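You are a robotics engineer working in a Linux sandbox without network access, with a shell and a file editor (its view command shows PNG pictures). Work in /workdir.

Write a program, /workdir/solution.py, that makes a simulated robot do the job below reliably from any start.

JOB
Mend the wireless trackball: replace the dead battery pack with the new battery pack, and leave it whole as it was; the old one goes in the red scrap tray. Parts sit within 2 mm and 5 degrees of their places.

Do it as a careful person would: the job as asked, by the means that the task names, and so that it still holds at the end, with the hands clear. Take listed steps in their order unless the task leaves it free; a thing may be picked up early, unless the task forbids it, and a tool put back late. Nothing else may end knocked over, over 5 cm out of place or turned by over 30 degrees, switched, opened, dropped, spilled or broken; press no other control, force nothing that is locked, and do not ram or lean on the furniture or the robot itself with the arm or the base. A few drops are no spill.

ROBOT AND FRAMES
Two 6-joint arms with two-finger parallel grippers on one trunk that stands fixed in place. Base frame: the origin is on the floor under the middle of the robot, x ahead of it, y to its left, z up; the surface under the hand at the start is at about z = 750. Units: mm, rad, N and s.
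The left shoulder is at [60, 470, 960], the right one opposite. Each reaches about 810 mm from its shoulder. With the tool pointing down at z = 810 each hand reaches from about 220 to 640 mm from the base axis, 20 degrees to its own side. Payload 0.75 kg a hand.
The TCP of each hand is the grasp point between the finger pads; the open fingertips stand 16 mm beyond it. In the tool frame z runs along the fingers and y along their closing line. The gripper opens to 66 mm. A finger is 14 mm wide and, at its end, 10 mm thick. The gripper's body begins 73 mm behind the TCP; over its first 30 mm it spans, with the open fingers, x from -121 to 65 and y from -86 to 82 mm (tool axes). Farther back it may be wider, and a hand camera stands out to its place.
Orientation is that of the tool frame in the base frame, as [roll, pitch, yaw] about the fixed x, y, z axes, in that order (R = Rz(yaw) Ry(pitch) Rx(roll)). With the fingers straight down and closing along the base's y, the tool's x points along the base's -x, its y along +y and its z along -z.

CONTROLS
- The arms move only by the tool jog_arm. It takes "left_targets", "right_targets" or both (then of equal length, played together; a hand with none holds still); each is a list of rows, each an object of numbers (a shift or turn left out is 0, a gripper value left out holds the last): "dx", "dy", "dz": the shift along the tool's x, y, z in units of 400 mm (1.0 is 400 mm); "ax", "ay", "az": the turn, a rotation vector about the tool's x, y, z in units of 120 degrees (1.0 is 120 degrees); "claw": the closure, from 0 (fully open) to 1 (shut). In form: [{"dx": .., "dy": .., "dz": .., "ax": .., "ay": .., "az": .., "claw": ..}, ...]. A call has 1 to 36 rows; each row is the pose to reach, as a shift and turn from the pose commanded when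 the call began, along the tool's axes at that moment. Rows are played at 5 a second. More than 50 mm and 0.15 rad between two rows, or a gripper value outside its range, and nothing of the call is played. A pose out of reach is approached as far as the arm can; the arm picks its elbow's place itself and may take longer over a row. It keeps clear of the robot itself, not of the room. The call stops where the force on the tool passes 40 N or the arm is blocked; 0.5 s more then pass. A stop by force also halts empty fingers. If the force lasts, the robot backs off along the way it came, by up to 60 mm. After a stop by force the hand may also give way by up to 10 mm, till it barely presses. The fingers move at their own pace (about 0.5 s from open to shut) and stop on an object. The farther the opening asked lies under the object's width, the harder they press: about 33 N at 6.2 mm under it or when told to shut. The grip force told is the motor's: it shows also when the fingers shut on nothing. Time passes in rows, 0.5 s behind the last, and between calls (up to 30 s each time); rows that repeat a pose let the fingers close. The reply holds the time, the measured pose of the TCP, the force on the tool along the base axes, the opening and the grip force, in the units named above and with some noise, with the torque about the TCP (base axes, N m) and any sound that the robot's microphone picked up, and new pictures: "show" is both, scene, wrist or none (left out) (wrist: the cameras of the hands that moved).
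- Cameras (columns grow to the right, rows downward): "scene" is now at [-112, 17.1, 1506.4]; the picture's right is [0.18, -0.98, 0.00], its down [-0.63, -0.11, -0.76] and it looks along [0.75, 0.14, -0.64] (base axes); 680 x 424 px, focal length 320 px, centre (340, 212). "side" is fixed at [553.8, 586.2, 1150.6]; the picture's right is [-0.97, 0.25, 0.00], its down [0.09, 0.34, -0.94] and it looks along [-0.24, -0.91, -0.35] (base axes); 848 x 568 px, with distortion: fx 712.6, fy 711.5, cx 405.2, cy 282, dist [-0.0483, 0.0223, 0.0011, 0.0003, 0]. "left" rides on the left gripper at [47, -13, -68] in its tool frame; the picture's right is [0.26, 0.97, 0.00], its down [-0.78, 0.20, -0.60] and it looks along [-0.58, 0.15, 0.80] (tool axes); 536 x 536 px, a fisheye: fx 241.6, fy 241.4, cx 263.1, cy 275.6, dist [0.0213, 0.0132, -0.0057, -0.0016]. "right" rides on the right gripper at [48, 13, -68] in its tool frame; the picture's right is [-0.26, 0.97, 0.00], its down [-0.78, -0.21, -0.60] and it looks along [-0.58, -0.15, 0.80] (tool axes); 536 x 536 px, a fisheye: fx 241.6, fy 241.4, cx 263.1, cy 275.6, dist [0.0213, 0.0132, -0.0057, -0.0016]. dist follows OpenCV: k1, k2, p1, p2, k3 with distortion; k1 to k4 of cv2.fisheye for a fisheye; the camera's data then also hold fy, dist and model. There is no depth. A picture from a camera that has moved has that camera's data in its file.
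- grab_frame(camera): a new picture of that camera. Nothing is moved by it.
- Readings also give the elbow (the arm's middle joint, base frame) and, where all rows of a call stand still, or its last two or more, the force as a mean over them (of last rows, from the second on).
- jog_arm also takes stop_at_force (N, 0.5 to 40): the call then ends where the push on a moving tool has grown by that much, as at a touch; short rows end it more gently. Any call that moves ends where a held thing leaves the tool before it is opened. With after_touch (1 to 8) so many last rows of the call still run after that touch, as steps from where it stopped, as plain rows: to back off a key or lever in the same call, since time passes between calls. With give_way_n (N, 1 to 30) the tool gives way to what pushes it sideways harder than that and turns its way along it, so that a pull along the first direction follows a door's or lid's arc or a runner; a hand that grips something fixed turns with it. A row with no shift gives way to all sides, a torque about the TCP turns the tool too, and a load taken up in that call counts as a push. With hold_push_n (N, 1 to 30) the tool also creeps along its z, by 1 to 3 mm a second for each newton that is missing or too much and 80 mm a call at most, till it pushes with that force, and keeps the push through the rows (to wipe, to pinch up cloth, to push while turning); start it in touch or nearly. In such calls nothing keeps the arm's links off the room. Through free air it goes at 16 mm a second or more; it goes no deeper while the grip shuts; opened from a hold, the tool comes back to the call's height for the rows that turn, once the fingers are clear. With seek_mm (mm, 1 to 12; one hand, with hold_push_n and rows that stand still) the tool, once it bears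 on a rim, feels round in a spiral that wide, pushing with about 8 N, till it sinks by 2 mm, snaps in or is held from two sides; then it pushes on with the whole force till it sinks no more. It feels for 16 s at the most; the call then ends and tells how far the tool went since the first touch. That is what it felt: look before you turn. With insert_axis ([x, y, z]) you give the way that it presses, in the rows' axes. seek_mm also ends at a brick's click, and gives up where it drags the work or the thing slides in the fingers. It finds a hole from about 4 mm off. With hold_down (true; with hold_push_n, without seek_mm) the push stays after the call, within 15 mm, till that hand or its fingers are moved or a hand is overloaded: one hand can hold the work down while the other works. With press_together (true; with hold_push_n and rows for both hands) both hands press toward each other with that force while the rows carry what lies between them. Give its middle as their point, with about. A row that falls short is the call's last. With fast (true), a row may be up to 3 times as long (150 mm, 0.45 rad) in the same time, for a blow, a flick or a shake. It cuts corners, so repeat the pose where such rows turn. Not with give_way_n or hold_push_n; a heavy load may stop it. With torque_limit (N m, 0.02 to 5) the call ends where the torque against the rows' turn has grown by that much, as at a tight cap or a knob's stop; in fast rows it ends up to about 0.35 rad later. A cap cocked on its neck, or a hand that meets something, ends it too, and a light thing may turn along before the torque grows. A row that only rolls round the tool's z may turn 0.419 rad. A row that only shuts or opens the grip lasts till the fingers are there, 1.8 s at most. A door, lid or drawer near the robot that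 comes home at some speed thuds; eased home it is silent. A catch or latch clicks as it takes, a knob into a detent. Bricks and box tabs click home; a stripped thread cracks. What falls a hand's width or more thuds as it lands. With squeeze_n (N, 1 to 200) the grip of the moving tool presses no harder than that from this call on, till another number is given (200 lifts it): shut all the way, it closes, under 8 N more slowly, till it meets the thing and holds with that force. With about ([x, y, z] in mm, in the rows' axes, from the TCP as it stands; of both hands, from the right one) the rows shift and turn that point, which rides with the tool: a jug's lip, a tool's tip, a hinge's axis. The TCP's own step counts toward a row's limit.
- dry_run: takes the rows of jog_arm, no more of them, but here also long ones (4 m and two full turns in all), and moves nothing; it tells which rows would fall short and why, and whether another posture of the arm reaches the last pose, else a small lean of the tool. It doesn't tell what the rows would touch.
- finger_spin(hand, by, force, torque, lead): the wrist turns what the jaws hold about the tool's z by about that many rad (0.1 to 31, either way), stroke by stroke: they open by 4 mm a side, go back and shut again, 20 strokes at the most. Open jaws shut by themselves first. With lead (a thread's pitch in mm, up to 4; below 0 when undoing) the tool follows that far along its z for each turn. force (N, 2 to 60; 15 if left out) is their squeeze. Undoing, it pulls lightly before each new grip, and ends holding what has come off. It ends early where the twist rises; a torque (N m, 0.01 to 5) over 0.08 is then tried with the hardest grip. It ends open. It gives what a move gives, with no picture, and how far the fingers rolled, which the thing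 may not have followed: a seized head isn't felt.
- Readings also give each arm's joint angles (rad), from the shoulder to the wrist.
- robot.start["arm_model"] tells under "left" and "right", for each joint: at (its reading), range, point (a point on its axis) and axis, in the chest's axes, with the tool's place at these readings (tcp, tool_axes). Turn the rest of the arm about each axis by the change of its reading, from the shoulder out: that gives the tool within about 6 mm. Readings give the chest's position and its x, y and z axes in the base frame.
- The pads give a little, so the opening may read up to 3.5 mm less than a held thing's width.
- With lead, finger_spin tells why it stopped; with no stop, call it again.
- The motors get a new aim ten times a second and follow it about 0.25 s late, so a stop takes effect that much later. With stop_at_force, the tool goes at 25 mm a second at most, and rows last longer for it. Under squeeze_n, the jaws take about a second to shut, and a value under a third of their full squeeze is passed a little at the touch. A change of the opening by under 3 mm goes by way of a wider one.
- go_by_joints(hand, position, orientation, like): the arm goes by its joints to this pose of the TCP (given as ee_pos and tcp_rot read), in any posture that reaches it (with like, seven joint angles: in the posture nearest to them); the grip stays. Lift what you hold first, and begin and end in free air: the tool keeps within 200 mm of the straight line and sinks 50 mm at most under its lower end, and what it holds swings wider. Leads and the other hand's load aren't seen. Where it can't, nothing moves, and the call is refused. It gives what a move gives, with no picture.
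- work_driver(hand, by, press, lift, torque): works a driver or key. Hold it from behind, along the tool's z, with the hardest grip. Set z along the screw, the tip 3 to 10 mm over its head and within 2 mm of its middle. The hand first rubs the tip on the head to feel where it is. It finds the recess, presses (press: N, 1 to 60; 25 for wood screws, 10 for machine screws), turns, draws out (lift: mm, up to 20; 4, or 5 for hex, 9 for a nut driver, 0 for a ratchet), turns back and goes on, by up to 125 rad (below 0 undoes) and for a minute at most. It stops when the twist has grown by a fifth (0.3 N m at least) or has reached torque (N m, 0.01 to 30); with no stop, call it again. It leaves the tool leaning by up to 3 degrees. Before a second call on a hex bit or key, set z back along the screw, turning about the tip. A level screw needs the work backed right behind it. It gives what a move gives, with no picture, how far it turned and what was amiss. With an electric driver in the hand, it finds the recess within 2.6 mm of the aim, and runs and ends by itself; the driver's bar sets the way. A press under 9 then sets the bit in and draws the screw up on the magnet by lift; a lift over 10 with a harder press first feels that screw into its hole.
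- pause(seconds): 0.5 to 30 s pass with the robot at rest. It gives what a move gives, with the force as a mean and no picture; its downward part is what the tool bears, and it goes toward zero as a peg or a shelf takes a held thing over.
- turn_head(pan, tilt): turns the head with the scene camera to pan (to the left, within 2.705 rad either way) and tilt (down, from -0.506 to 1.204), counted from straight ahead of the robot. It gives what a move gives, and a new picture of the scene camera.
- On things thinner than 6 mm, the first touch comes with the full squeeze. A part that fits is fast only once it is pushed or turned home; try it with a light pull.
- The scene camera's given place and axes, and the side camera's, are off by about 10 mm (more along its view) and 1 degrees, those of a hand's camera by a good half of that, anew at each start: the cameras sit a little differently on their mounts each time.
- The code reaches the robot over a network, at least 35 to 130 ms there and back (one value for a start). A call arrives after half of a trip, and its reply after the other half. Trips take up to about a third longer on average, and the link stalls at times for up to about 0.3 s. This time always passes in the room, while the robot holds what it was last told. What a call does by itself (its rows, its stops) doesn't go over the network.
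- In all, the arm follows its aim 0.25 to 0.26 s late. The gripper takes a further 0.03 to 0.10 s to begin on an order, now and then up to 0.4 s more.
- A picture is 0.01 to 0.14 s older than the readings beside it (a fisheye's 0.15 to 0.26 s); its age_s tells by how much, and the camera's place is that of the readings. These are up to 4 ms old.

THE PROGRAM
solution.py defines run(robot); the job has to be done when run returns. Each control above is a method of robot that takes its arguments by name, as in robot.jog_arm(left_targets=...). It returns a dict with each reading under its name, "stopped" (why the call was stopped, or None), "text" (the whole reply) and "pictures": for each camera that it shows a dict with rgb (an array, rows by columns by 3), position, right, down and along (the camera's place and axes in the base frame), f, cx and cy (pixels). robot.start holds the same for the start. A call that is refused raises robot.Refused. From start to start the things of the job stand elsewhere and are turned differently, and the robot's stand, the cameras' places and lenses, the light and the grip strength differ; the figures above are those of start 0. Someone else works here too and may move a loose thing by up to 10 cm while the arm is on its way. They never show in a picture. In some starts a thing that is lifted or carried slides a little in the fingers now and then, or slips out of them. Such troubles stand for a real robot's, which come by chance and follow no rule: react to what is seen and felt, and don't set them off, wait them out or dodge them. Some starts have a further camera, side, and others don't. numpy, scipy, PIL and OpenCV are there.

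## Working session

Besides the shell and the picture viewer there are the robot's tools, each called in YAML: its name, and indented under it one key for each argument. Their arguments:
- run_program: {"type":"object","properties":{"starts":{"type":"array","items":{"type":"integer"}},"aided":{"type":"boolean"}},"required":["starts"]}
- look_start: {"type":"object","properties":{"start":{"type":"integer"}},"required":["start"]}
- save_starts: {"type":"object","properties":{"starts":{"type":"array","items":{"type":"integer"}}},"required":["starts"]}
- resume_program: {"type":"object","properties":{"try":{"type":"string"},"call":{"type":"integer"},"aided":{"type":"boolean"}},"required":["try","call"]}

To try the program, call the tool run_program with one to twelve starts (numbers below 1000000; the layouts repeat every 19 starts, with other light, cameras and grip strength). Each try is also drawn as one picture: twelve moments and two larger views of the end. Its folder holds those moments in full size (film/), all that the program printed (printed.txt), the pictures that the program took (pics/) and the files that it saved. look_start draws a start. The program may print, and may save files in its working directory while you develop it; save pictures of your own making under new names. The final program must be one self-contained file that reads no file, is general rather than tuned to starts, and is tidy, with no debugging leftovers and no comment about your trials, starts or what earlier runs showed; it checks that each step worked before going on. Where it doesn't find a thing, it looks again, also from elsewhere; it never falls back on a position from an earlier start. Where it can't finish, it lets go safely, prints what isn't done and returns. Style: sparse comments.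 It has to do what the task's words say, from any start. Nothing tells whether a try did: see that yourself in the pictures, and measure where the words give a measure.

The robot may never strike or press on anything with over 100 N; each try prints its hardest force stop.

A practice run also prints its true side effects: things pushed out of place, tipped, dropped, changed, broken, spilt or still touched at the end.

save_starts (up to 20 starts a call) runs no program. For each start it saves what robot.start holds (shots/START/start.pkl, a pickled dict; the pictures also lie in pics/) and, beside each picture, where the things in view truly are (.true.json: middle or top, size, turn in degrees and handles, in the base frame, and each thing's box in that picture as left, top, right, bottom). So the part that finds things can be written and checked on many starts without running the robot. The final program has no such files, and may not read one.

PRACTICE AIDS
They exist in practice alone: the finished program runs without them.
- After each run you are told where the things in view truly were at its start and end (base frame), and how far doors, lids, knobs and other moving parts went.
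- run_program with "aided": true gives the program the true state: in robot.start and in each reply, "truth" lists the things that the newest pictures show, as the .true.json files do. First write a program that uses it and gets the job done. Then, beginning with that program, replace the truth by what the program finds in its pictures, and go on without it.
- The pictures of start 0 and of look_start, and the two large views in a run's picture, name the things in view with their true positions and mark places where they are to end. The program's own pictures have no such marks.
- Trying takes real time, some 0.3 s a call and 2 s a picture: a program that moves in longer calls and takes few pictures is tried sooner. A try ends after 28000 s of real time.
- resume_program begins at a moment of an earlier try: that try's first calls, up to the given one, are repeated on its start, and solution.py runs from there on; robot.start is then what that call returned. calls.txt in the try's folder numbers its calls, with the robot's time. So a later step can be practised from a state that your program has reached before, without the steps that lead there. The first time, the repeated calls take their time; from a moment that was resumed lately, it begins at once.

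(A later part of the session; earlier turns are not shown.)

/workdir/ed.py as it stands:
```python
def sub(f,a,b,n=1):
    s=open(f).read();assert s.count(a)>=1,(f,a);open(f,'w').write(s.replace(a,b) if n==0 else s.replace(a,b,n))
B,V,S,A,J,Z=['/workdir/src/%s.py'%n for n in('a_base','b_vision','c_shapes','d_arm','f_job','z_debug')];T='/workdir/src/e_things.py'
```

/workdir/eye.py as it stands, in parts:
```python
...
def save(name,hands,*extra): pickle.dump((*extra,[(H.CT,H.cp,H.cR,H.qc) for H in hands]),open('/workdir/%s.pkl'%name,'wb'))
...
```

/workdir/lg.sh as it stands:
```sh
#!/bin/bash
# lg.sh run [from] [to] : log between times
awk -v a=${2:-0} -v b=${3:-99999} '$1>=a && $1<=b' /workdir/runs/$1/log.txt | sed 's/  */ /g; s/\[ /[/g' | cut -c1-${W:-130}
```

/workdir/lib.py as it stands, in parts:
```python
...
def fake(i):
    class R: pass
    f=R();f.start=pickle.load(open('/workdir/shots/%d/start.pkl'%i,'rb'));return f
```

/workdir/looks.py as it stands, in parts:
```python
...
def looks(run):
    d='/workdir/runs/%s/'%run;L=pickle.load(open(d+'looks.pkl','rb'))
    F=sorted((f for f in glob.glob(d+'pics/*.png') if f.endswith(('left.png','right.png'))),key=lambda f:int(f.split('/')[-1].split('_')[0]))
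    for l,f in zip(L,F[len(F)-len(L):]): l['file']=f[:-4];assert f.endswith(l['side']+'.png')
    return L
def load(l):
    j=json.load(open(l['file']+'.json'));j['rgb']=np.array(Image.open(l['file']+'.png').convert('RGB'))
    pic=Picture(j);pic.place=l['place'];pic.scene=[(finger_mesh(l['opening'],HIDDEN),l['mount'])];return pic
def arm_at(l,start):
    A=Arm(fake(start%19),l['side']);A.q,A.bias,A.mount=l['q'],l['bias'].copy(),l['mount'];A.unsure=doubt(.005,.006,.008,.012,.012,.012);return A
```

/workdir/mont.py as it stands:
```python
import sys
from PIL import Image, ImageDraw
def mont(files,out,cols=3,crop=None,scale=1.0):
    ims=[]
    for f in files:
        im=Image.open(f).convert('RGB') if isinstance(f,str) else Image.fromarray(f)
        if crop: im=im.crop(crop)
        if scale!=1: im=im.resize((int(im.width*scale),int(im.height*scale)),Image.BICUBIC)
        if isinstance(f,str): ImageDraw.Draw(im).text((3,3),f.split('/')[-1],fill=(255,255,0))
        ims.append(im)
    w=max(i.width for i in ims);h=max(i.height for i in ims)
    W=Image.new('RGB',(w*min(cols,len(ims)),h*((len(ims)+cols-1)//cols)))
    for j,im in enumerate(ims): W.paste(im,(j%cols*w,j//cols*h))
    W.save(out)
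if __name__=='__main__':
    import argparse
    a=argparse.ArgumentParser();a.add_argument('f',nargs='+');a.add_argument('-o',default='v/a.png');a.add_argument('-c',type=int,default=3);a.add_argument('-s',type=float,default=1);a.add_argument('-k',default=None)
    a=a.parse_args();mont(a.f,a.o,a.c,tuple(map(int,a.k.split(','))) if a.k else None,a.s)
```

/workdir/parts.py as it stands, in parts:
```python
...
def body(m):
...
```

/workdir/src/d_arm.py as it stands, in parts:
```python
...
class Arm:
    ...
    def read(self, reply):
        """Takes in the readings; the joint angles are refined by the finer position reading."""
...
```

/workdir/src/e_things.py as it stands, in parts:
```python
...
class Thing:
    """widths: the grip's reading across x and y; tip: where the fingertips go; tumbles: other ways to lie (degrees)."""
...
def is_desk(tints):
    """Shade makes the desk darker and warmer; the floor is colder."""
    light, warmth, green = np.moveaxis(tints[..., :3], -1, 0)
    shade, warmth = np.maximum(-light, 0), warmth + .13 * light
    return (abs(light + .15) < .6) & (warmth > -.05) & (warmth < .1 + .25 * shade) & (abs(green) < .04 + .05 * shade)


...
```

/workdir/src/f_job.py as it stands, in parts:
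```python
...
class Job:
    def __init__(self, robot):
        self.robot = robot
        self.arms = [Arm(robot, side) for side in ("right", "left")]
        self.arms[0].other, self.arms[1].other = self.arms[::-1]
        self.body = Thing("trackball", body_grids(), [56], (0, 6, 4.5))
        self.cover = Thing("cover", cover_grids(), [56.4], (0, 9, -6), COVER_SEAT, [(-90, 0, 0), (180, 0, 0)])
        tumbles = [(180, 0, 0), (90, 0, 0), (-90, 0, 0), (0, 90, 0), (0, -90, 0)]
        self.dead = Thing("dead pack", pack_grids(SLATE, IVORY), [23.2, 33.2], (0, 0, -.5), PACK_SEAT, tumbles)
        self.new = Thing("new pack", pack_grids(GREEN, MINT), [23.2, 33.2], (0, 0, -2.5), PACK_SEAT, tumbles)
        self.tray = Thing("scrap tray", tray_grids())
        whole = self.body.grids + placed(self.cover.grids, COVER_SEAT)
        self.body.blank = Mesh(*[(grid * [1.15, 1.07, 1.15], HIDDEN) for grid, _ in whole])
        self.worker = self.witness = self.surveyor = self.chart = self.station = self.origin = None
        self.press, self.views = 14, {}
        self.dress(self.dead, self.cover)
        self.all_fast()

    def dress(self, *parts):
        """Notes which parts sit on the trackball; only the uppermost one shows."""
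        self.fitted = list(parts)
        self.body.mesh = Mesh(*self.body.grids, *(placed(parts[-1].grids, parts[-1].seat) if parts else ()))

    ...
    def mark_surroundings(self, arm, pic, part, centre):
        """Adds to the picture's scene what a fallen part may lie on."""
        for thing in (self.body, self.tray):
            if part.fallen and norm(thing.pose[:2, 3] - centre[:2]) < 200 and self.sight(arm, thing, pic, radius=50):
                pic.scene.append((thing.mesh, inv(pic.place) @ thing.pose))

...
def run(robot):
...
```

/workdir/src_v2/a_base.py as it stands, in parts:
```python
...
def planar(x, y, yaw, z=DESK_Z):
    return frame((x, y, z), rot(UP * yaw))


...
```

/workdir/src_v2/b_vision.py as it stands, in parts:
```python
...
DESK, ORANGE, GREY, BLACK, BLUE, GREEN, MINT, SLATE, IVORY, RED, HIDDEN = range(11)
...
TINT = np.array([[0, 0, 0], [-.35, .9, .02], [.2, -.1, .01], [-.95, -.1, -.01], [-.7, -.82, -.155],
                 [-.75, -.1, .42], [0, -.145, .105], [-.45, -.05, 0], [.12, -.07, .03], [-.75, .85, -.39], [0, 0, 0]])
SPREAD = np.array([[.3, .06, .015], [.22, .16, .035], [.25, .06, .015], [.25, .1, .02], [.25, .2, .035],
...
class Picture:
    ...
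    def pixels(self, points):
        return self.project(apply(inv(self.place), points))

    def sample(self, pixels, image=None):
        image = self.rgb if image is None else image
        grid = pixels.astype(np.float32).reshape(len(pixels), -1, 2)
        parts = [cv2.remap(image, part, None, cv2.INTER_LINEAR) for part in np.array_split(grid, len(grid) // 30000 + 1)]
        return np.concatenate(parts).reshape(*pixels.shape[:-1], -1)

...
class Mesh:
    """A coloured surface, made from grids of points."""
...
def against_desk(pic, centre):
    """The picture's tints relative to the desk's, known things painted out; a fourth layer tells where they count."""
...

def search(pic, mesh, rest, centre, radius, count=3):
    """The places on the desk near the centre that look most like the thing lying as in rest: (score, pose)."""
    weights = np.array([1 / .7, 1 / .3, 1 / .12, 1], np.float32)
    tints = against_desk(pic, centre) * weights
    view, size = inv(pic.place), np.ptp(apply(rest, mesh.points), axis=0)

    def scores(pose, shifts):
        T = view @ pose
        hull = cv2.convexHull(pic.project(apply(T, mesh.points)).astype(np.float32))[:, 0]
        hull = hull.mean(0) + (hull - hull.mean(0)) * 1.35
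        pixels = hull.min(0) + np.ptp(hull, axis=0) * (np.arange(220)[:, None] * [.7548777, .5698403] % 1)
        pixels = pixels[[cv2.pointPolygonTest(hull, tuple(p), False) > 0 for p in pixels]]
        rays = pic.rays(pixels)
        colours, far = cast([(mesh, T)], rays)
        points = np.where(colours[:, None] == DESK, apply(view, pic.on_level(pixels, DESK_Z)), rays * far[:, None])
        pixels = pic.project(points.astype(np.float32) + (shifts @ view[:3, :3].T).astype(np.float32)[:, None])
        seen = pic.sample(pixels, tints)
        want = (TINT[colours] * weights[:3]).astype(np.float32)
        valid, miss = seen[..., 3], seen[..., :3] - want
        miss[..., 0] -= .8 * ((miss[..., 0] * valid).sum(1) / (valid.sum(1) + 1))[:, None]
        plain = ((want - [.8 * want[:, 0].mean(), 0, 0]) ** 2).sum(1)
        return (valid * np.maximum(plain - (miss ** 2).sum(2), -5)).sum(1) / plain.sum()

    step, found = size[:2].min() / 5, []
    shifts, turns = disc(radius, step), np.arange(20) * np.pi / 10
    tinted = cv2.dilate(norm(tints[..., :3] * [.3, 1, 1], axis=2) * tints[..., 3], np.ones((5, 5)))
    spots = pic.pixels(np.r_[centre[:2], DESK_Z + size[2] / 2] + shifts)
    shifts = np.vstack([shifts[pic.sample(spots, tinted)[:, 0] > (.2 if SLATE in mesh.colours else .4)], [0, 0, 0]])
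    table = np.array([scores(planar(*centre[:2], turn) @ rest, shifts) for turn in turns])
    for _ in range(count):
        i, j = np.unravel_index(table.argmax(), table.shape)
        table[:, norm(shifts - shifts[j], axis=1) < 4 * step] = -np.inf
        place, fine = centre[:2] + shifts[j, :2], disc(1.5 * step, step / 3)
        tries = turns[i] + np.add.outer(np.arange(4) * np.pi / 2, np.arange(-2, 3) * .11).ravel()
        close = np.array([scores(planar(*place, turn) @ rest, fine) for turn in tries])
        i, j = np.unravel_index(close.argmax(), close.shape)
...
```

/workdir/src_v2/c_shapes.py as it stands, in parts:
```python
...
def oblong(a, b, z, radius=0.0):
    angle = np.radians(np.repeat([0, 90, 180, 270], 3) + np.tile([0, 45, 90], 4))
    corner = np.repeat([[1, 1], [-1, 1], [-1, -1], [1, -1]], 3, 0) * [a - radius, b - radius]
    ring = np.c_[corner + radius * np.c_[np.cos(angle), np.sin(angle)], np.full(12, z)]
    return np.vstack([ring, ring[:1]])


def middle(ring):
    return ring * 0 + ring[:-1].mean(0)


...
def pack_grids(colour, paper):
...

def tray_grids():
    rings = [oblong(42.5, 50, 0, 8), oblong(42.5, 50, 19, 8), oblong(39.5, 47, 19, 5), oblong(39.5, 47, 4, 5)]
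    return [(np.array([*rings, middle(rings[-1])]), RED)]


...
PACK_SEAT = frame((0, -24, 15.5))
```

```bash
cd /workdir; W=150 ./lg.sh 035_start3 100 1100 | grep -v "search\|move .*op 6[56]\|sight . trackball\|sight . scrap" | sed 's/; the commanded.*//; s/ b \[.*//' | head -90
```

```text
 113.7 grip r (0, 25) 55.9 [363.7 -13.6 781.9]
 117.9 move l [373.8 96.8 854.2] err [-2.6 2.3 -1.7] [0.6 0.4 0.4] Fz 3.0 op 35.9 
 120.2 move l [378.8 50.6 821.1] err [-0.5 1.9 -1.8] [0.4 -0.3 -0.1] Fz 3.0 op 35.9 
 122.3 move l [380.1 36.6 807.4] err [0.8 0.5 -0.5] [0.2 0.1 -0. ] Fz 3.0 op 35.9 
 124.7 !! pop 
 124.7 move l [378.4 35.6 797.5] err [-0.9 -0.5 -3.4] [-0.2 -0.1 -0.1] Fz 9.0 op 35.8 push 14
 127.3 move r [367.1 -11.6 808. ] err [3.4 2. 2.1] [0.3 -0.6 0. ] Fz -5.0 op 55.9 push 0
 129.3 move l [379. 63.2 856.8] err [-0.1 -1.1 -0.6] [0.2 -0. -0.1] Fz -4.0 op 35.9 
 130.7 move l [379. 64. 879.3] err [-0. 0.8 -0.7] [-0. 0.1 0.3] Fz -5.0 op 35.9 
 136.3 move r [370.6 -6.4 830.5] err [3.2 3.2 4.3] [0.5 -0.5 -0.2] Fz -4.0 op 55.9 
 136.3 feel [0.2 8.9 -5.6] [180. -10. 89.] q 0.86 #22
 136.3 == set_aside right
 136.3 free place [454.6 -34. 750. ] [0. 0. -4.] 1.6s
 139.5 !! DROP cover [422.4 -23.9 819.8] [1. -1. -3.]
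 147.0 ** TROUBLE test drop
 147.0 == recover
 147.0 == pick_up cover
 147.0 == locate cover
 157.9 sight r cover [424.6 -27.1 762. ] [0. 0. -3.] q [0.0, 0.94, 0.94] #27 5.1s
 157.9 seated False [57.1 -6. -10.2] [0. 0. -0.1] q 0.70 #28
 169.4 sight r cover [425.3 -28.1 762. ] [0. 0. -2.] q [0.94] #31 0.1s
 171.7 sight r cover [425.4 -25.9 762. ] [0. 0. -2.] q [0.92] #34 0.2s
 174.2 sight r cover [424.9 -23.9 762. ] [0. 0. -1.] q [0.8] #37 0.1s
 182.6 grip r (0, 25) 53.7 [428.3 -16.5 783.1]
 183.9 !! stopped in row 4 (right hand): the held thing left the tool
 185.4 ** TROUBLE the right arm was stopped: stopped in row 4 (right hand): the held thing left the tool
 185.4 == recover
 187.0 grip r (32,) 32.2 [430.8 -14.3 805.1]
 188.3 move r [431.2 -14.8 823.9] err [0.3 -0.4 -1.1] [-0.2 -0.1 0.1] Fz -4.0 op 32.2 
 188.3 == pick_up cover
 188.3 == locate cover
 189.7 move r [430.6 -15.6 839.6] err [-0.6 -0.8 -0.4] [-0. 0. 0.2] Fz -4.0 op 32.2 
 202.5 sight r cover [425.9 -26.8 762. ] [0. 0. -3.] q [0.85, 0.94, 0.94] #42 6.5s
 202.5 seated False [54.5 -7.9 -10.2] [0. 0. -0.5] q 0.34 #43
 215.7 sight r cover [427.7 -28.3 762. ] [0. 0. -2.] q [0.94] #46 0.1s
 218.0 sight r cover [426.9 -26. 762. ] [0. 0. -1.] q [0.92] #49 0.1s
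 220.5 sight r cover [426.3 -24.9 762. ] [0. 0. -2.] q [0.86] #52 0.2s
 229.0 grip r (0, 25) 53.3 [430.2 -15.8 783.6]
 229.0 ** TROUBLE the fingers did not shut on the cover
 229.0 == recover
 230.6 grip r (63.3,) 63.3 [430. -15.5 783.8]
 232.1 move r [429.4 -16.4 823.3] err [-0.6 -0.9 -1.7] [-0.2 0.2 -0.2] Fz -4.0 op 63.3 
 232.1 == pick_up cover
 232.1 == locate cover
 233.5 move r [429.2 -16.6 839.5] err [-0.2 -0.2 -0.5] [0. -0.1 0. ] Fz -4.0 op 63.3 
 246.2 sight r cover [427.9 -25.6 762. ] [0. 0. -4.] q [0.93] #57 0.1s
 246.2 seated False [56.5 -12.7 -10.2] [0. 0. -2.1] q 0.93 #58
 252.5 sight r cover [431.4 -27.7 762. ] [0. 0. -4.] q [0.92] #61 0.2s
 256.7 sight r cover [430. -25.5 762. ] [0. 0. -4.] q [0.94] #64 0.2s
 259.2 sight r cover [429. -23.4 762. ] [0. 0. -4.] q [0.86] #67 0.2s
 267.8 grip r (0, 25) 53.9 [431.4 -14.9 783. ]
 269.2 !! stopped in row 4 (right hand): the held thing left the tool
 270.8 ** TROUBLE the right arm was stopped: stopped in row 4 (right hand): the held thing left the tool
 270.8 == recover
 272.3 grip r (32,) 32.2 [433.7 -14. 808.9]
 273.7 move r [433.1 -15.6 827.2] err [-0.5 -1.5 2.2] [-0.1 -0.2 0.3] Fz -4.0 op 32.2 
 273.7 == pick_up cover
 273.7 == locate cover
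 274.9 move r [432.9 -16.4 840.1] err [-0.2 -0.8 0.1] [-0.2 -0.2 0.1] Fz -4.0 op 32.2 
 287.3 sight r cover [426.9 -24.3 762. ] [0. 0. -4.] q [0.22, 0.94, 0.94] #72 6.1s
 287.3 seated False [52.9 -19.6 -10.2] [0. 0. -4.1] q 0.69 #73
 287.3 == locate cover left
 306.9 sight l cover [439.9 -23.6 762. ] [0. 0. -5.] q [0.92] #78 0.1s
 309.8 sight l cover [442.2 -22.2 762. ] [0. 0. -7.] q [0.78] #81 0.1s
 312.2 sight l cover [441.5 -19.7 762. ] [0. 0. -7.] q [0.92] #84 0.2s
 315.3 sight l cover [440.9 -19. 762. ] [0. 0. -6.] q [0.94] #87 0.2s
 323.9 grip l (0, 25) 53.6 [443.2 -14. 782.4]
 325.3 !! stopped in row 5 (left hand): the held thing left the tool
 326.9 ** TROUBLE the left arm was stopped: stopped in row 5 (left hand): the held thing left the tool
 326.9 == recover
 328.4 grip l (32,) 31.9 [441.9 -11.9 802.6]
 329.8 move l [441.1 -9.3 816.4] err [-0.9 2.5 -8.6] [0.6 0.5 0.1] Fz -2.0 op 31.9 
 329.8 == pick_up cover
 329.8 == locate cover
 331.8 move l [440.8 -9.9 878.8] err [-0.3 -0.6 -1.2] [0.2 0.2 0.4] Fz -3.0 op 31.9 
 344.2 sight r cover [426.9 -21.7 762. ] [0. 0. -5.] q [0.01, 0.95, 0.94] #92 3.3s
 344.2 seated False [42.1 -23.7 -10.2] [0. 0. -2.4] q 0.66 #93
 353.9 sight r cover [426.7 -24.3 762. ] [0. 0. -4.] q [0.95] #96 0.1s
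 358.1 sight r cover [427.4 -22.3 762. ] [0. 0. -3.] q [0.96] #99 0.1s
 361.6 sight r cover [427.6 -21.5 762. ] [0. 0. -3.] q [0.96] #102 0.2s
 373.6 grip r (0, 25) 55.0 [431. -17. 782.8]
 375.8 move r [430.9 -16.3 837.8] err [-0.2 0.7 1. ] [0.1 -0.1 0.3] Fz -4.0 op 55.0 
 375.8 feel [0. 14.6 6.6] [-179. -28. 91.] q 0.97 #103
 375.8 == set_aside right
 375.8 free place [477.2 -43.1 750. ] [0. 0. -95.] 3.2s
 389.1 move r [483.4 -44.5 833.9] err [1.4 -0.6 -1.7] [-0.2 0.1 -0. ] Fz 1.0 op 53.1 
 389.1 feel [0.4 14.7 9.1] [-178. -28. 91.] q 0.97 #104
 391.3 move r [481. -45.1 792. ] err [-0.9 -0.6 -0. ] [-0.2 0.5 -0.2] Fz 3.0 op 53.1 
 391.3 feel [0.4 14.6 9.1] [-178. -28. 90.] q 0.92 #105
 393.2 move r [483.6 -44.4 787.6] err [1.7 0.3 4.2] [-0.1 -0.5 -0.2] Fz 12.0 op 52.4 push 0
```

```bash
cd /workdir && t=$(grep "DROP dead" runs/035_start3/log.txt | awk '{print int($1)}'); echo $t; W=150 ./lg.sh 035_start3 $t $((t+200)) | grep -v "move \|sight . trackball" | sed 's/; the commanded.*//; s/ b \[.*//' | head -60
```

```text
464
 464.4 !! DROP dead pack [390.7 -81.4 823.8] [-0. -0. -2.]
 471.1 ** TROUBLE test drop
 471.1 == recover
 471.1 == locate scrap tray
 476.3 sight r scrap tray [390.1 -123.3 750. ] [0. 0. 93.] q [0.86] #120 0.1s
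 478.5 sight r scrap tray [393.2 -128.3 750. ] [0. 0. 94.] q [0.92] #121 0.1s
 478.5 in tray False
 478.5 == pick_up dead pack
 478.5 == locate dead pack
 480.9 sight r scrap tray [392.1 -131.1 750. ] [0. 0. 94.] q [0.83] #123 0.1s
 480.9 search [394. -81.] 150 ['0.15 (345,18) 144', '0.12 (415,53) 167'] 3.0s
 480.9 search [394. -81.] 150 ['0.15 (337,0) 0', '0.13 (410,36) 0'] 2.7s
 480.9 search [394. -81.] 150 ['0.16 (405,28) -72', '0.15 (334,1) -85'] 5.6s
 480.9 search [394. -81.] 150 ['0.17 (406,29) 95', '0.15 (334,1) 95'] 4.6s
 480.9 search [394. -81.] 150 ['0.19 (335,-2) 175', '0.17 (408,34) -174'] 4.8s
 480.9 search [394. -81.] 150 ['0.19 (335,-2) -5', '0.15 (407,38) 13'] 4.1s
 511.7 search [373. 32.] 50 ['0.71 (388,36) -5', '0.38 (361,70) -102'] 0.8s
 511.7 sight l scrap tray [401.8 -135.9 750. ] [0. 0. 91.] q [0.92] #125 0.1s
 511.7 search [394. 9.] 150 ['0.08 (428,4) 96', '-0.03 (377,52) -149'] 2.2s
 511.7 search [394. 9.] 150 ['0.10 (425,2) 0', '-0.03 (383,44) 0'] 2.2s
 511.7 search [394. 9.] 150 ['0.14 (417,7) -103', '0.11 (421,16) -120'] 3.3s
 511.7 search [394. 9.] 150 ['0.13 (418,10) 84', '0.11 (419,16) 60'] 3.9s
 511.7 search [394. 9.] 150 ['0.13 (423,4) 175', '0.11 (418,-2) 162'] 3.0s
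 511.7 search [394. 9.] 150 ['0.13 (422,5) -36', '0.09 (419,-7) -49'] 2.9s
 536.3 sight r scrap tray [389.4 -124.9 750. ] [0. 0. 94.] q [0.91] #126 0.1s
 536.3 search [394. -171.] 150 ['0.13 (369,-317) 108', '0.02 (404,-318) -85'] 1.9s
 536.3 search [394. -171.] 150 ['-0.08 (353,-296) 0', '-0.11 (418,-232) 0'] 1.7s
 536.3 search [394. -171.] 150 ['-0.07 (379,-230) -120', '-0.12 (518,-236) -54'] 5.6s
 536.3 search [394. -171.] 150 ['0.01 (296,-198) -138', '-0.15 (348,-231) 156'] 5.0s
 536.3 search [394. -171.] 150 ['-0.04 (520,-237) -139', '-0.09 (408,-288) 180'] 4.3s
 536.3 search [394. -171.] 150 ['-0.02 (385,-268) 5', '-0.04 (529,-243) 54'] 4.7s
 536.3 search [380. 0.] 330 ['0.18 (292,-306) -6', '0.11 (358,-315) -5'] 7.3s
 536.3 search [380. 0.] 330 ['0.08 (639,72) 0', '0.04 (620,104) 0'] 5.2s
 536.3 search [380. 0.] 330 ['0.22 (609,101) -18', '0.18 (615,107) -156'] 23.5s
 536.3 search [380. 0.] 330 ['0.19 (615,107) 24', '0.17 (609,104) -175'] 22.1s
 536.3 search [380. 0.] 330 ['0.22 (615,102) -96', '0.18 (620,105) -85'] 17.3s
 536.3 search [380. 0.] 330 ['0.21 (617,102) 77', '0.19 (609,102) 78'] 24.1s
 592.8 sight r scrap tray [392.5 -129.4 750. ] [0. 0. 93.] q [0.9] #128 0.1s
 592.8 search [330 0] 220 ['0.06 (413,64) 149', '0.05 (415,50) 162'] 4.0s
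 592.8 search [330 0] 220 ['0.13 (336,2) 0', '0.08 (412,32) 0'] 2.7s
 592.8 search [330 0] 220 ['0.16 (329,2) -84', '0.12 (313,-64) -138'] 7.9s
 592.8 search [330 0] 220 ['0.15 (329,2) 96', '0.11 (312,-64) 42'] 8.9s
 592.8 search [330 0] 220 ['0.18 (329,1) -168', '0.15 (316,-62) 120'] 7.9s
 592.8 search [330 0] 220 ['0.19 (329,1) 5', '0.15 (316,-62) -60'] 7.5s
 624.4 sight r scrap tray [391.7 -139.7 750. ] [0. 0. 93.] q [0.82] #130 0.1s
 624.4 search [480 0] 220 ['0.10 (406,11) 156', '0.06 (386,62) 157'] 2.6s
 624.4 search [480 0] 220 ['0.14 (342,-16) 0', '0.11 (398,5) 0'] 2.4s
 624.4 search [480 0] 220 ['0.16 (405,-4) 84', '0.14 (401,6) -77'] 7.2s
 624.4 search [480 0] 220 ['0.16 (405,-4) -96', '0.12 (403,6) -102'] 7.0s
 624.4 search [480 0] 220 ['0.14 (559,162) 162', '0.13 (406,3) -5'] 6.6s
 624.4 search [480 0] 220 ['0.14 (401,-8) 167', '0.13 (406,3) 175'] 6.2s
 656.7 sight r scrap tray [391.8 -124.5 750. ] [0. 0. 94.] q [0.94] #131 0.1s
 656.7 search [330 -200] 220 ['0.19 (365,-282) 126', '0.17 (399,-258) 113'] 3.9s
 656.7 search [330 -200] 220 ['0.34 (263,-293) 0', '0.18 (261,-373) 0'] 3.8s
 656.7 search [330 -200] 220 ['0.27 (258,-206) 78', '0.26 (264,-368) 174'] 13.6s
 656.7 search [330 -200] 220 ['0.30 (262,-368) -13', '0.27 (258,-206) -102'] 12.9s
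 656.7 search [330 -200] 220 ['0.42 (266,-291) 5', '0.34 (260,-201) 6'] 12.5s
 656.7 search [330 -200] 220 ['0.42 (266,-291) -175', '0.34 (260,-201) -174'] 12.2s
```

```bash
cd /workdir && ls runs/035_start3/pics | wc -l; python3 - <<'E'
import pickle
for r in ('035_start3','035_start9'):
    L=pickle.load(open('runs/%s/looks.pkl'%r,'rb'))
    t=[float(l.split()[0]) for l in open('runs/%s/log.txt'%r) if 'DROP dead' in l][0]
    print(r,[(i,round(l['t']),l['side'][0]) for i,l in enumerate(L) if t<l['t']<t+150])
E
cat looks.py; cat lib.py; ls runs/035_start3/pics | sed -n '150,160p'
```

```text
642
035_start3 [(70, 476, 'r'), (71, 478, 'r'), (72, 478, 'r'), (73, 481, 'r'), (74, 512, 'l'), (75, 536, 'r'), (76, 593, 'r')]
035_start9 [(87, 447, 'r'), (88, 449, 'r'), (89, 449, 'r'), (90, 452, 'r'), (91, 481, 'l'), (92, 498, 'r'), (93, 562, 'l')]
from lib import *
from PIL import Image
def looks(run):
    d='/workdir/runs/%s/'%run;L=pickle.load(open(d+'looks.pkl','rb'))
    F=sorted((f for f in glob.glob(d+'pics/*.png') if f.endswith(('left.png','right.png'))),key=lambda f:int(f.split('/')[-1].split('_')[0]))
    for l,f in zip(L,F[len(F)-len(L):]): l['file']=f[:-4];assert f.endswith(l['side']+'.png')
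    return L
def load(l):
    j=json.load(open(l['file']+'.json'));j['rgb']=np.array(Image.open(l['file']+'.png').convert('RGB'))
    pic=Picture(j);pic.place=l['place'];pic.scene=[(finger_mesh(l['opening'],HIDDEN),l['mount'])];return pic
def arm_at(l,start):
    A=Arm(fake(start%19),l['side']);A.q,A.bias,A.mount=l['q'],l['bias'].copy(),l['mount'];A.unsure=doubt(.005,.006,.008,.012,.012,.012);return A
import pickle,glob,sys,time,json
exec(''.join(open(f).read() for f in sorted(glob.glob('/workdir/src/[a-y]_*.py'))))
np.set_printoptions(precision=2,suppress=True,linewidth=200)
def fake(i):
    class R: pass
    f=R();f.start=pickle.load(open('/workdir/shots/%d/start.pkl'%i,'rb'));return f
260_left.png
269_right.json
269_right.png
276_right.json
276_right.png
278_right.json
278_right.png
279_right.json
279_right.png
281_right.json
281_right.png
```

```bash
cd /workdir && python3 - <<'E'
from looks import *
a=looks('035_start3');b=looks('035_start9')
import subprocess
subprocess.run(['python3','mont.py']+[l['file']+'.png' for l in (a[71],a[73],a[74],b[88],b[90],b[91])]+['-c','3','-s','0.9'])
E
```

```text
(no output)
```

View /workdir/v/a.png

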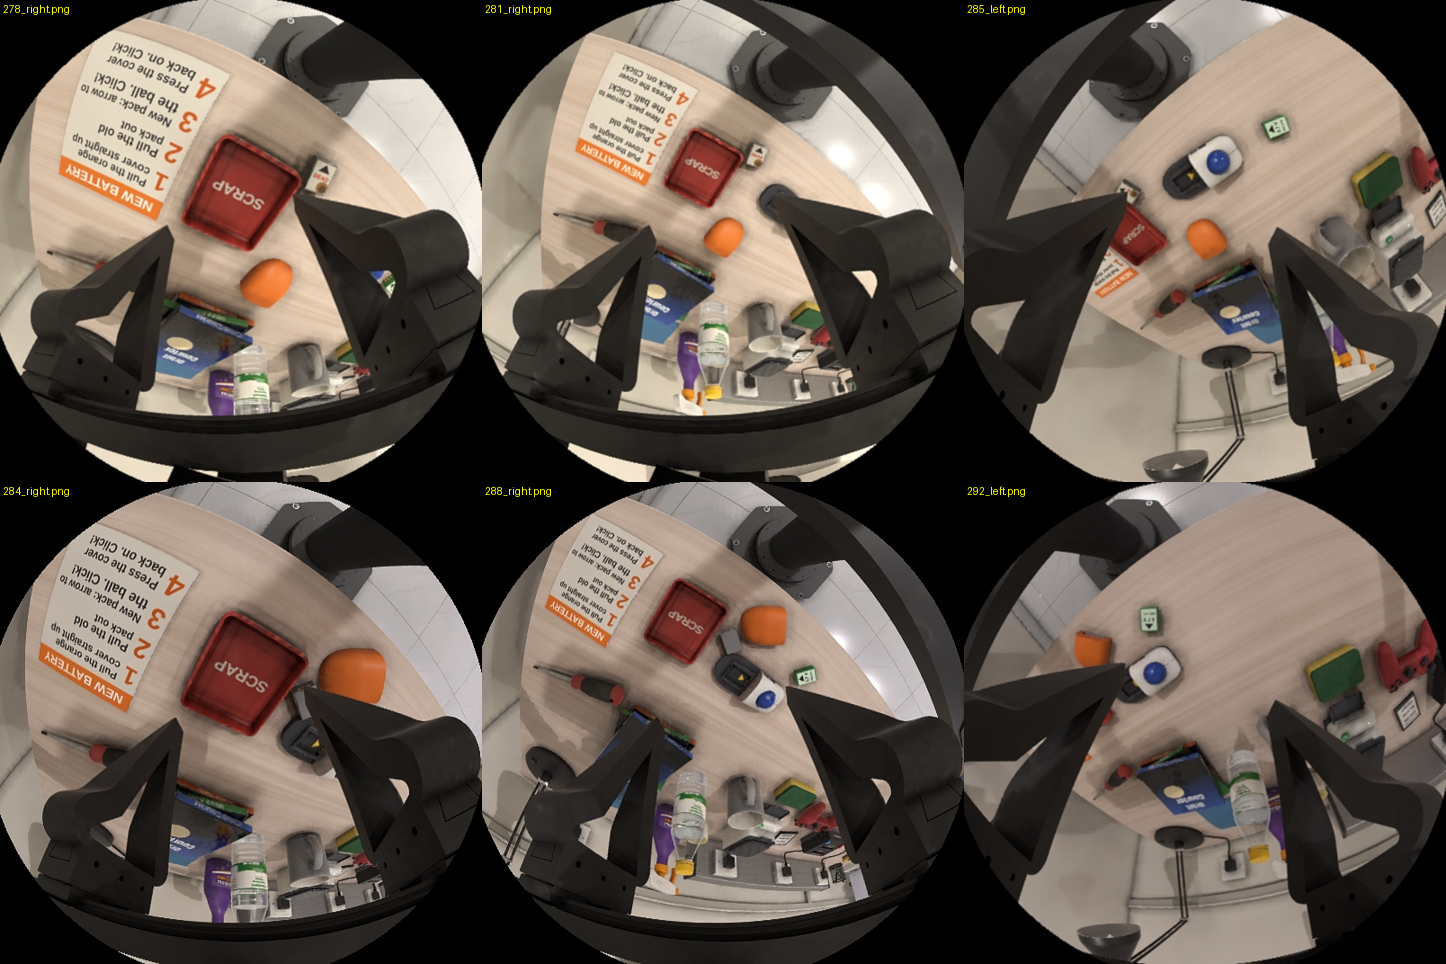

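```bash
cd /workdir && cat > t_dead.py <<'E'
from looks import *
a=looks('035_start3');b=looks('035_start9')
rows=[]
for l,c in ((a[71],(331,-77)),(a[73],(331,-77)),(b[90],(377,-66))):
    pic=load(l);t=against_desk(pic,np.array(c,float))
    g=np.moveaxis(np.mgrid[c[0]-50:c[0]+50:.5,c[1]-50:c[1]+50:.5,762:763][...,0],0,-1)
    px=pic.pixels(g);rgb=pic.sample(px);T=pic.sample(px,t)
    gr=lambda v:np.repeat(np.clip(128+v,0,255)[...,None],3,2)
    rows.append(np.hstack([rgb,gr(T[...,0]*128),gr(T[...,1]*500),gr((T[...,1]+.13*T[...,0])*500),gr(T[...,2]*1200),gr(is_desk(T)*255.-128)]))
Image.fromarray(np.vstack(rows).astype(np.uint8)).save('v/a.png')
E
python3 t_dead.py
```

```text
(no output)
```

View /workdir/v/a.png

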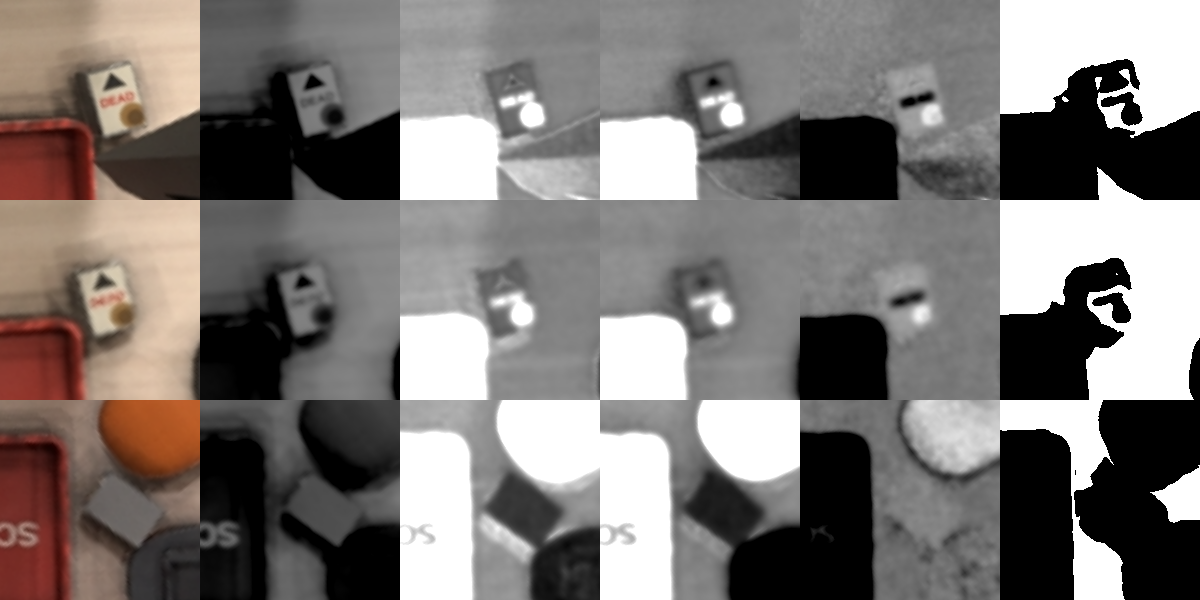

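```bash
cd /workdir && python3 - <<'E'
from ed import *
sub(V,'''    weights = np.array([1 / .7, 1 / .3, 1 / .12, 1], np.float32)
    tints = against_desk(pic, centre) * weights
''','''    faint = SLATE in mesh.colours
    weights, most = (np.float32([1, 12, 25, 1]), 2) if faint else (np.float32([1 / .7, 1 / .3, 1 / .12, 1]), 9)
    tints = np.clip(against_desk(pic, centre) * weights, -most, most)
''')
sub(V,'want = (TINT[colours] * weights[:3]).astype(np.float32)','want = np.clip(TINT[colours] * weights[:3], -most, most).astype(np.float32)')
sub(V,'step, found = size[:2].min() / 5, []','step, found = max(size[:2].min() / 5, radius / 70), []')
sub(V,'(.2 if SLATE in mesh.colours else .4)','(1 if faint else .4)')
sub(V,'[-.45, -.05, 0]','[-.45, -.1, 0]')
sub(S,'''def tray_grids():''','''def stain_grids():
    """The rust spot and the red word on the dead pack's label."""
    rings = oblong(5, 5, 7.15, 4.9) + [6.8, -9.8, 0], oblong(8.5, 2, 7.15)
    return [(np.array([ring, middle(ring)]), colour) for ring, colour in zip(rings, (ORANGE, RED))]


def tray_grids():''')
E
cat > t_dead.py <<'E'
from looks import *
import sys
job=Job(fake(0));D=job.dead
if len(sys.argv)>1: D.mesh=Mesh(*D.grids,*stain_grids())
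for run,i0,c,tb,tr,cv in (('035_start3',71,(331,-77),(378,28,-5),(390,-135,90),(474,-42,-96)),('035_start9',88,(377,-66),(416,-2,0),(390,-136,90),(332,-45,37))):
    L=looks(run)
    for l in L[i0:i0+1]+L[i0+2:i0+10]:
        pic=load(l);A=arm_at(l,0);D.fallen=True;job.dress();D.pose=None
        job.body.pose=planar(*tb[:2],np.radians(tb[2]));job.tray.pose=planar(*tr[:2],np.radians(tr[2]))
        job.mark_surroundings(A,pic,D,np.array(c,float));t=time.time()
        f=sorted(((s,k,T) for k,r in enumerate([D.rests[i] for i in (0,1,2,4)]) for s,T in search(pic,D.mesh,r,np.array(c,float)+30,150)),key=lambda e:-e[0])
        print(run[-1],round(l['t']),l['side'][0],pic.place[:3,3].round(),' '.join('%.2f r%d d%.0f;'%(s,k,norm(T[:2,3]-c)) for s,k,T in f[:5]),'%.0fs'%(time.time()-t))
E
(python3 t_dead.py > /tmp/d0.txt &  python3 t_dead.py 1 > /tmp/d1.txt; wait); cat /tmp/d0.txt; echo; cut -d']' -f2 /tmp/d1.txt
```

```text
3 478 r [ 321. -172.  961.] 0.19 r1 d96; 0.07 r1 d92; 0.05 r3 d109; 0.02 r2 d111; 0.00 r1 d46; 11s
3 481 r [ 306. -158. 1080.] 0.20 r3 d89; 0.17 r3 d80; 0.14 r1 d86; 0.13 r3 d77; 0.11 r2 d82; 14s
3 512 l [ 320.   89. 1064.] 0.23 r0 d104; 0.22 r2 d91; 0.20 r3 d96; 0.20 r1 d140; 0.18 r2 d154; 14s
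3 536 r [ 296. -235. 1080.] 0.13 r1 d113; 0.07 r3 d159; 0.06 r2 d103; 0.03 r3 d148; 0.00 r3 d138; 11s
3 593 r [ 260.  -93. 1075.] 0.32 r3 d70; 0.30 r2 d69; 0.30 r3 d71; 0.28 r2 d72; 0.28 r2 d71; 15s
3 624 r [ 351. -123. 1080.] 0.29 r1 d90; 0.15 r1 d107; 0.14 r1 d143; 0.04 r0 d148; 0.01 r0 d155; 13s
3 657 r [ 240. -266. 1082.] 0.28 r3 d89; 0.28 r3 d79; 0.25 r3 d83; 0.25 r2 d84; 0.25 r2 d79; 10s
3 688 r [ 236. -294.  956.] 0.38 r3 d112; 0.37 r2 d113; 0.29 r3 d116; 0.23 r2 d115; 0.14 r3 d124; 11s
3 695 r [ 197. -258.  960.] 0.24 r3 d111; 0.22 r1 d114; 0.17 r3 d104; 0.17 r2 d110; 0.14 r1 d103; 12s
9 449 r [ 331. -169.  953.] 0.31 r1 d156; 0.29 r0 d156; 0.25 r3 d149; 0.23 r3 d144; 0.15 r3 d141; 9s
9 452 r [ 332. -115. 1075.] 0.30 r3 d7; 0.20 r2 d5; 0.20 r3 d136; 0.15 r1 d141; 0.11 r0 d141; 12s
9 481 l [ 347.  141. 1066.] 0.13 r3 d95; 0.12 r3 d77; 0.09 r1 d76; 0.08 r1 d99; 0.05 r0 d92; 11s
9 498 r [ 332. -183. 1074.] 0.03 r3 d141; 0.03 r2 d4; -0.02 r1 d44; -0.02 r0 d38; -0.04 r3 d134; 12s
9 562 l [ 268.   83. 1066.] 0.51 r3 d121; 0.36 r2 d121; 0.27 r2 d133; 0.26 r1 d17; 0.21 r3 d125; 14s
9 594 l [ 362.  118. 1063.] 0.16 r3 d80; 0.07 r1 d90; 0.06 r1 d76; 0.06 r1 d98; 0.01 r0 d35; 6s
9 626 l [483. 219. 992.] 0.13 r2 d84; 0.12 r3 d72; 0.10 r2 d74; 0.09 r3 d96; 0.09 r2 d102; 4s
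9 636 r [ 236. -276. 1076.] 0.19 r3 d142; 0.16 r1 d159; 0.14 r0 d150; 0.12 r1 d142; 0.11 r0 d159; 7s
9 668 r [ 239. -305. 1000.] 0.00 r3 d41; 0.00 r1 d42; 0.00 r0 d44; -0.04 r3 d113; -0.06 r0 d27; 5s

 0.19 r1 d96; 0.11 r2 d112; 0.07 r1 d92; 0.06 r3 d98; 0.05 r0 d37; 11s
 0.20 r3 d88; 0.14 r3 d78; 0.12 r1 d88; 0.05 r1 d96; 0.05 r2 d81; 12s
 0.27 r1 d98; 0.21 r3 d94; 0.20 r2 d92; 0.20 r1 d140; 0.17 r3 d8; 11s
 0.13 r1 d113; 0.08 r3 d110; 0.05 r0 d73; 0.04 r2 d102; 0.00 r3 d157; 7s
 0.33 r2 d71; 0.32 r3 d70; 0.30 r2 d69; 0.29 r2 d72; 0.26 r3 d70; 15s
 0.29 r1 d90; 0.15 r1 d107; 0.10 r1 d137; 0.03 r0 d148; 0.01 r0 d166; 14s
 0.31 r3 d89; 0.30 r3 d77; 0.27 r3 d80; 0.24 r2 d84; 0.24 r2 d80; 10s
 0.39 r3 d111; 0.35 r2 d114; 0.22 r3 d121; 0.20 r2 d116; 0.13 r1 d127; 10s
 0.34 r1 d114; 0.23 r3 d110; 0.20 r2 d108; 0.17 r3 d103; 0.14 r1 d103; 13s
 0.31 r1 d156; 0.25 r3 d148; 0.23 r3 d144; 0.22 r2 d146; 0.18 r0 d152; 8s
 0.30 r3 d6; 0.23 r2 d5; 0.17 r2 d134; 0.17 r3 d136; 0.16 r1 d141; 12s
 0.13 r3 d82; 0.13 r3 d76; 0.12 r3 d94; 0.09 r1 d76; 0.08 r1 d99; 10s
 0.05 r2 d5; 0.03 r0 d51; 0.01 r0 d68; -0.02 r1 d44; -0.02 r3 d143; 12s
 0.51 r3 d122; 0.33 r2 d120; 0.26 r1 d14; 0.24 r2 d134; 0.24 r3 d126; 15s
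 0.14 r3 d80; 0.07 r1 d90; 0.06 r1 d76; 0.06 r1 d98; 0.02 r0 d94; 8s
 0.14 r3 d74; 0.12 r2 d85; 0.10 r2 d74; 0.09 r3 d96; 0.09 r2 d103; 4s
 0.21 r2 d139; 0.19 r3 d139; 0.15 r1 d140; 0.10 r1 d156; 0.09 r2 d112; 7s
 0.12 r2 d28; 0.05 r0 d92; 0.02 r0 d33; 0.00 r3 d45; 0.00 r1 d42; 5s
```

```bash
cd /workdir && python3 - <<'E'
from ed import *
sub(V,'''    faint = SLATE in mesh.colours
    weights, most = (np.float32([1, 12, 25, 1]), 2) if faint else (np.float32([1 / .7, 1 / .3, 1 / .12, 1]), 9)
    tints = np.clip(against_desk(pic, centre) * weights, -most, most)
''','''    features = foreign if SLATE in mesh.colours else weighted
    tints = against_desk(pic, centre)
    tints[..., :3] = features(tints[..., :3])
''')
sub(V,'want = np.clip(TINT[colours] * weights[:3], -most, most).astype(np.float32)','want = features(TINT[colours]).astype(np.float32)')
sub(V,'> (1 if faint else .4)','> .4')
sub(V,'''def search(pic''','''def weighted(tints):
    return tints / [.7, .3, .12]


def foreign(tints):
    """For grey things, which differ little from the desk in shade: 1 where the hue is not the desk's."""
    hue = np.hypot((tints[..., 1:2] + .13 * tints[..., :1]) / .07, tints[..., 2:] / .03)
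    return np.clip(2 * hue - 1, 0, 1) * [0, 1, 0]


def search(pic''')
E
sed -i 's/if len(sys.argv)>1: .*//; s/for run,i0,c,tb,tr,cv in (\(.*\)):$/for run,i0,c,tb,tr,cv in (\1)[int(sys.argv[1]):][:1]:/' t_dead.py
(python3 t_dead.py 0 > /tmp/d0.txt &  python3 t_dead.py 1 > /tmp/d1.txt; wait); cat /tmp/d0.txt /tmp/d1.txt | cut -d']' -f2
```

```text
 0.80 r1 d3; 0.80 r0 d3; 0.77 r3 d5; 0.69 r3 d123; 0.65 r2 d6; 11s
 0.81 r2 d14; 0.74 r1 d4; 0.74 r0 d4; 0.71 r3 d4; 0.69 r2 d9; 12s
 0.69 r3 d132; 0.67 r3 d15; 0.67 r2 d132; 0.66 r0 d12; 0.66 r1 d12; 13s
 0.81 r0 d5; 0.81 r1 d5; 0.72 r2 d4; 0.72 r3 d5; 0.65 r3 d128; 11s
 0.82 r3 d8; 0.78 r1 d1; 0.78 r0 d1; 0.76 r3 d5; 0.74 r2 d9; 15s
 0.76 r0 d14; 0.76 r1 d14; 0.72 r2 d13; 0.72 r3 d12; 0.69 r3 d77; 13s
 0.72 r3 d123; 0.68 r2 d119; 0.67 r3 d119; 0.64 r3 d131; 0.62 r2 d126; 9s
 0.69 r3 d117; 0.68 r3 d103; 0.67 r1 d95; 0.67 r0 d95; 0.66 r2 d102; 10s
 0.88 r0 d11; 0.88 r1 d11; 0.79 r3 d9; 0.70 r2 d120; 0.69 r2 d8; 14s
 0.62 r1 d35; 0.62 r0 d35; 0.61 r0 d44; 0.61 r1 d44; 0.60 r0 d89; 8s
 0.79 r0 d140; 0.79 r1 d140; 0.72 r2 d121; 0.71 r0 d134; 0.71 r1 d134; 13s
 0.83 r0 d123; 0.83 r1 d123; 0.78 r3 d126; 0.74 r3 d60; 0.73 r3 d124; 10s
 0.78 r1 d122; 0.78 r0 d121; 0.72 r2 d114; 0.69 r3 d121; 0.60 r0 d8; 12s
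 0.80 r3 d117; 0.78 r3 d114; 0.73 r0 d126; 0.73 r1 d126; 0.68 r0 d21; 12s
 0.77 r3 d114; 0.77 r0 d117; 0.77 r1 d117; 0.71 r3 d120; 0.69 r2 d117; 10s
 0.77 r3 d85; 0.76 r3 d94; 0.74 r0 d88; 0.73 r1 d87; 0.70 r2 d84; 6s
 0.74 r1 d10; 0.74 r0 d10; 0.73 r3 d9; 0.69 r2 d14; 0.69 r3 d16; 8s
 0.55 r3 d110; 0.52 r3 d119; 0.52 r3 d112; 0.52 r1 d154; 0.52 r0 d154; 8s
```

```bash
cd /workdir && python3 - <<'E'
from ed import *
import re
s=open(V).read()
a=s.index('def foreign');b=s.index('def search(pic')
s=s[:a]+'''def greyness(tints):
    """For grey things, which differ little from the desk in shade: 1 where the hue is a little colder than its."""
    light, warmth, green = np.split(tints, 3, -1)
    colder = green / .06 - (warmth + .13 * light) / .07
    return np.clip(colder - .4, 0, 1) * (abs(green) < .07) * (warmth > -.35) * [0, 1, 0]


'''+s[b:]
s=s.replace('features = foreign if','features = greyness if')
open(V,'w').write(s)
sub(J,'Thing("dead pack", pack_grids(SLATE, IVORY), [23.2, 33.2], (0, 0, -.5), PACK_SEAT, tumbles)','''Thing("dead pack", pack_grids(SLATE, IVORY) + stain_grids(), [23.2, 33.2], (0, 0, -.5),
                          PACK_SEAT, tumbles)''')
E
(python3 t_dead.py 0 > /tmp/d0.txt &  python3 t_dead.py 1 > /tmp/d1.txt; wait); cat /tmp/d0.txt /tmp/d1.txt | cut -d']' -f2
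```

```text
 0.68 r1 d4; 0.65 r0 d5; 0.53 r1 d97; 0.45 r1 d80; 0.42 r2 d134; 8s
 0.85 r2 d14; 0.76 r3 d11; 0.70 r0 d2; 0.64 r1 d8; 0.48 r3 d122; 14s
 0.54 r0 d12; 0.51 r1 d87; 0.51 r1 d64; 0.51 r3 d62; 0.51 r2 d164; 16s
 0.72 r3 d14; 0.68 r0 d6; 0.61 r1 d10; 0.45 r2 d80; 0.45 r0 d17; 9s
 0.81 r2 d14; 0.71 r3 d12; 0.70 r0 d1; 0.68 r3 d5; 0.59 r1 d3; 13s
 0.84 r2 d20; 0.73 r3 d20; 0.71 r0 d13; 0.61 r1 d17; 0.49 r1 d105; 13s
 0.54 r2 d88; 0.54 r3 d97; 0.54 r3 d91; 0.53 r2 d99; 0.50 r3 d104; 8s
 0.64 r3 d108; 0.63 r2 d113; 0.62 r2 d112; 0.61 r3 d107; 0.61 r1 d109; 4s
 0.67 r0 d13; 0.59 r1 d9; 0.58 r3 d10; 0.57 r1 d114; 0.57 r2 d105; 7s
 0.73 r3 d43; 0.66 r1 d85; 0.66 r1 d48; 0.52 r0 d97; 0.43 r0 d50; 6s
 0.77 r1 d1; 0.76 r3 d3; 0.69 r2 d3; 0.56 r0 d3; 0.48 r1 d132; 11s
 0.49 r1 d133; 0.47 r1 d127; 0.45 r3 d130; 0.40 r3 d118; 0.39 r3 d116; 8s
 0.88 r2 d6; 0.81 r1 d6; 0.78 r3 d4; 0.57 r0 d7; 0.46 r1 d125; 11s
 0.91 r1 d16; 0.87 r3 d15; 0.81 r2 d11; 0.68 r3 d10; 0.65 r3 d4; 10s
 0.49 r1 d130; 0.45 r1 d121; 0.45 r1 d121; 0.40 r3 d113; 0.39 r3 d129; 11s
 0.25 r3 d115; 0.24 r3 d120; 0.24 r2 d121; 0.24 r3 d106; 0.24 r2 d110; 9s
 0.58 r2 d11; 0.51 r0 d2; 0.51 r3 d119; 0.50 r3 d113; 0.50 r1 d121; 9s
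 0.55 r3 d111; 0.52 r3 d118; 0.51 r3 d111; 0.50 r2 d112; 0.47 r2 d113; 6s
```

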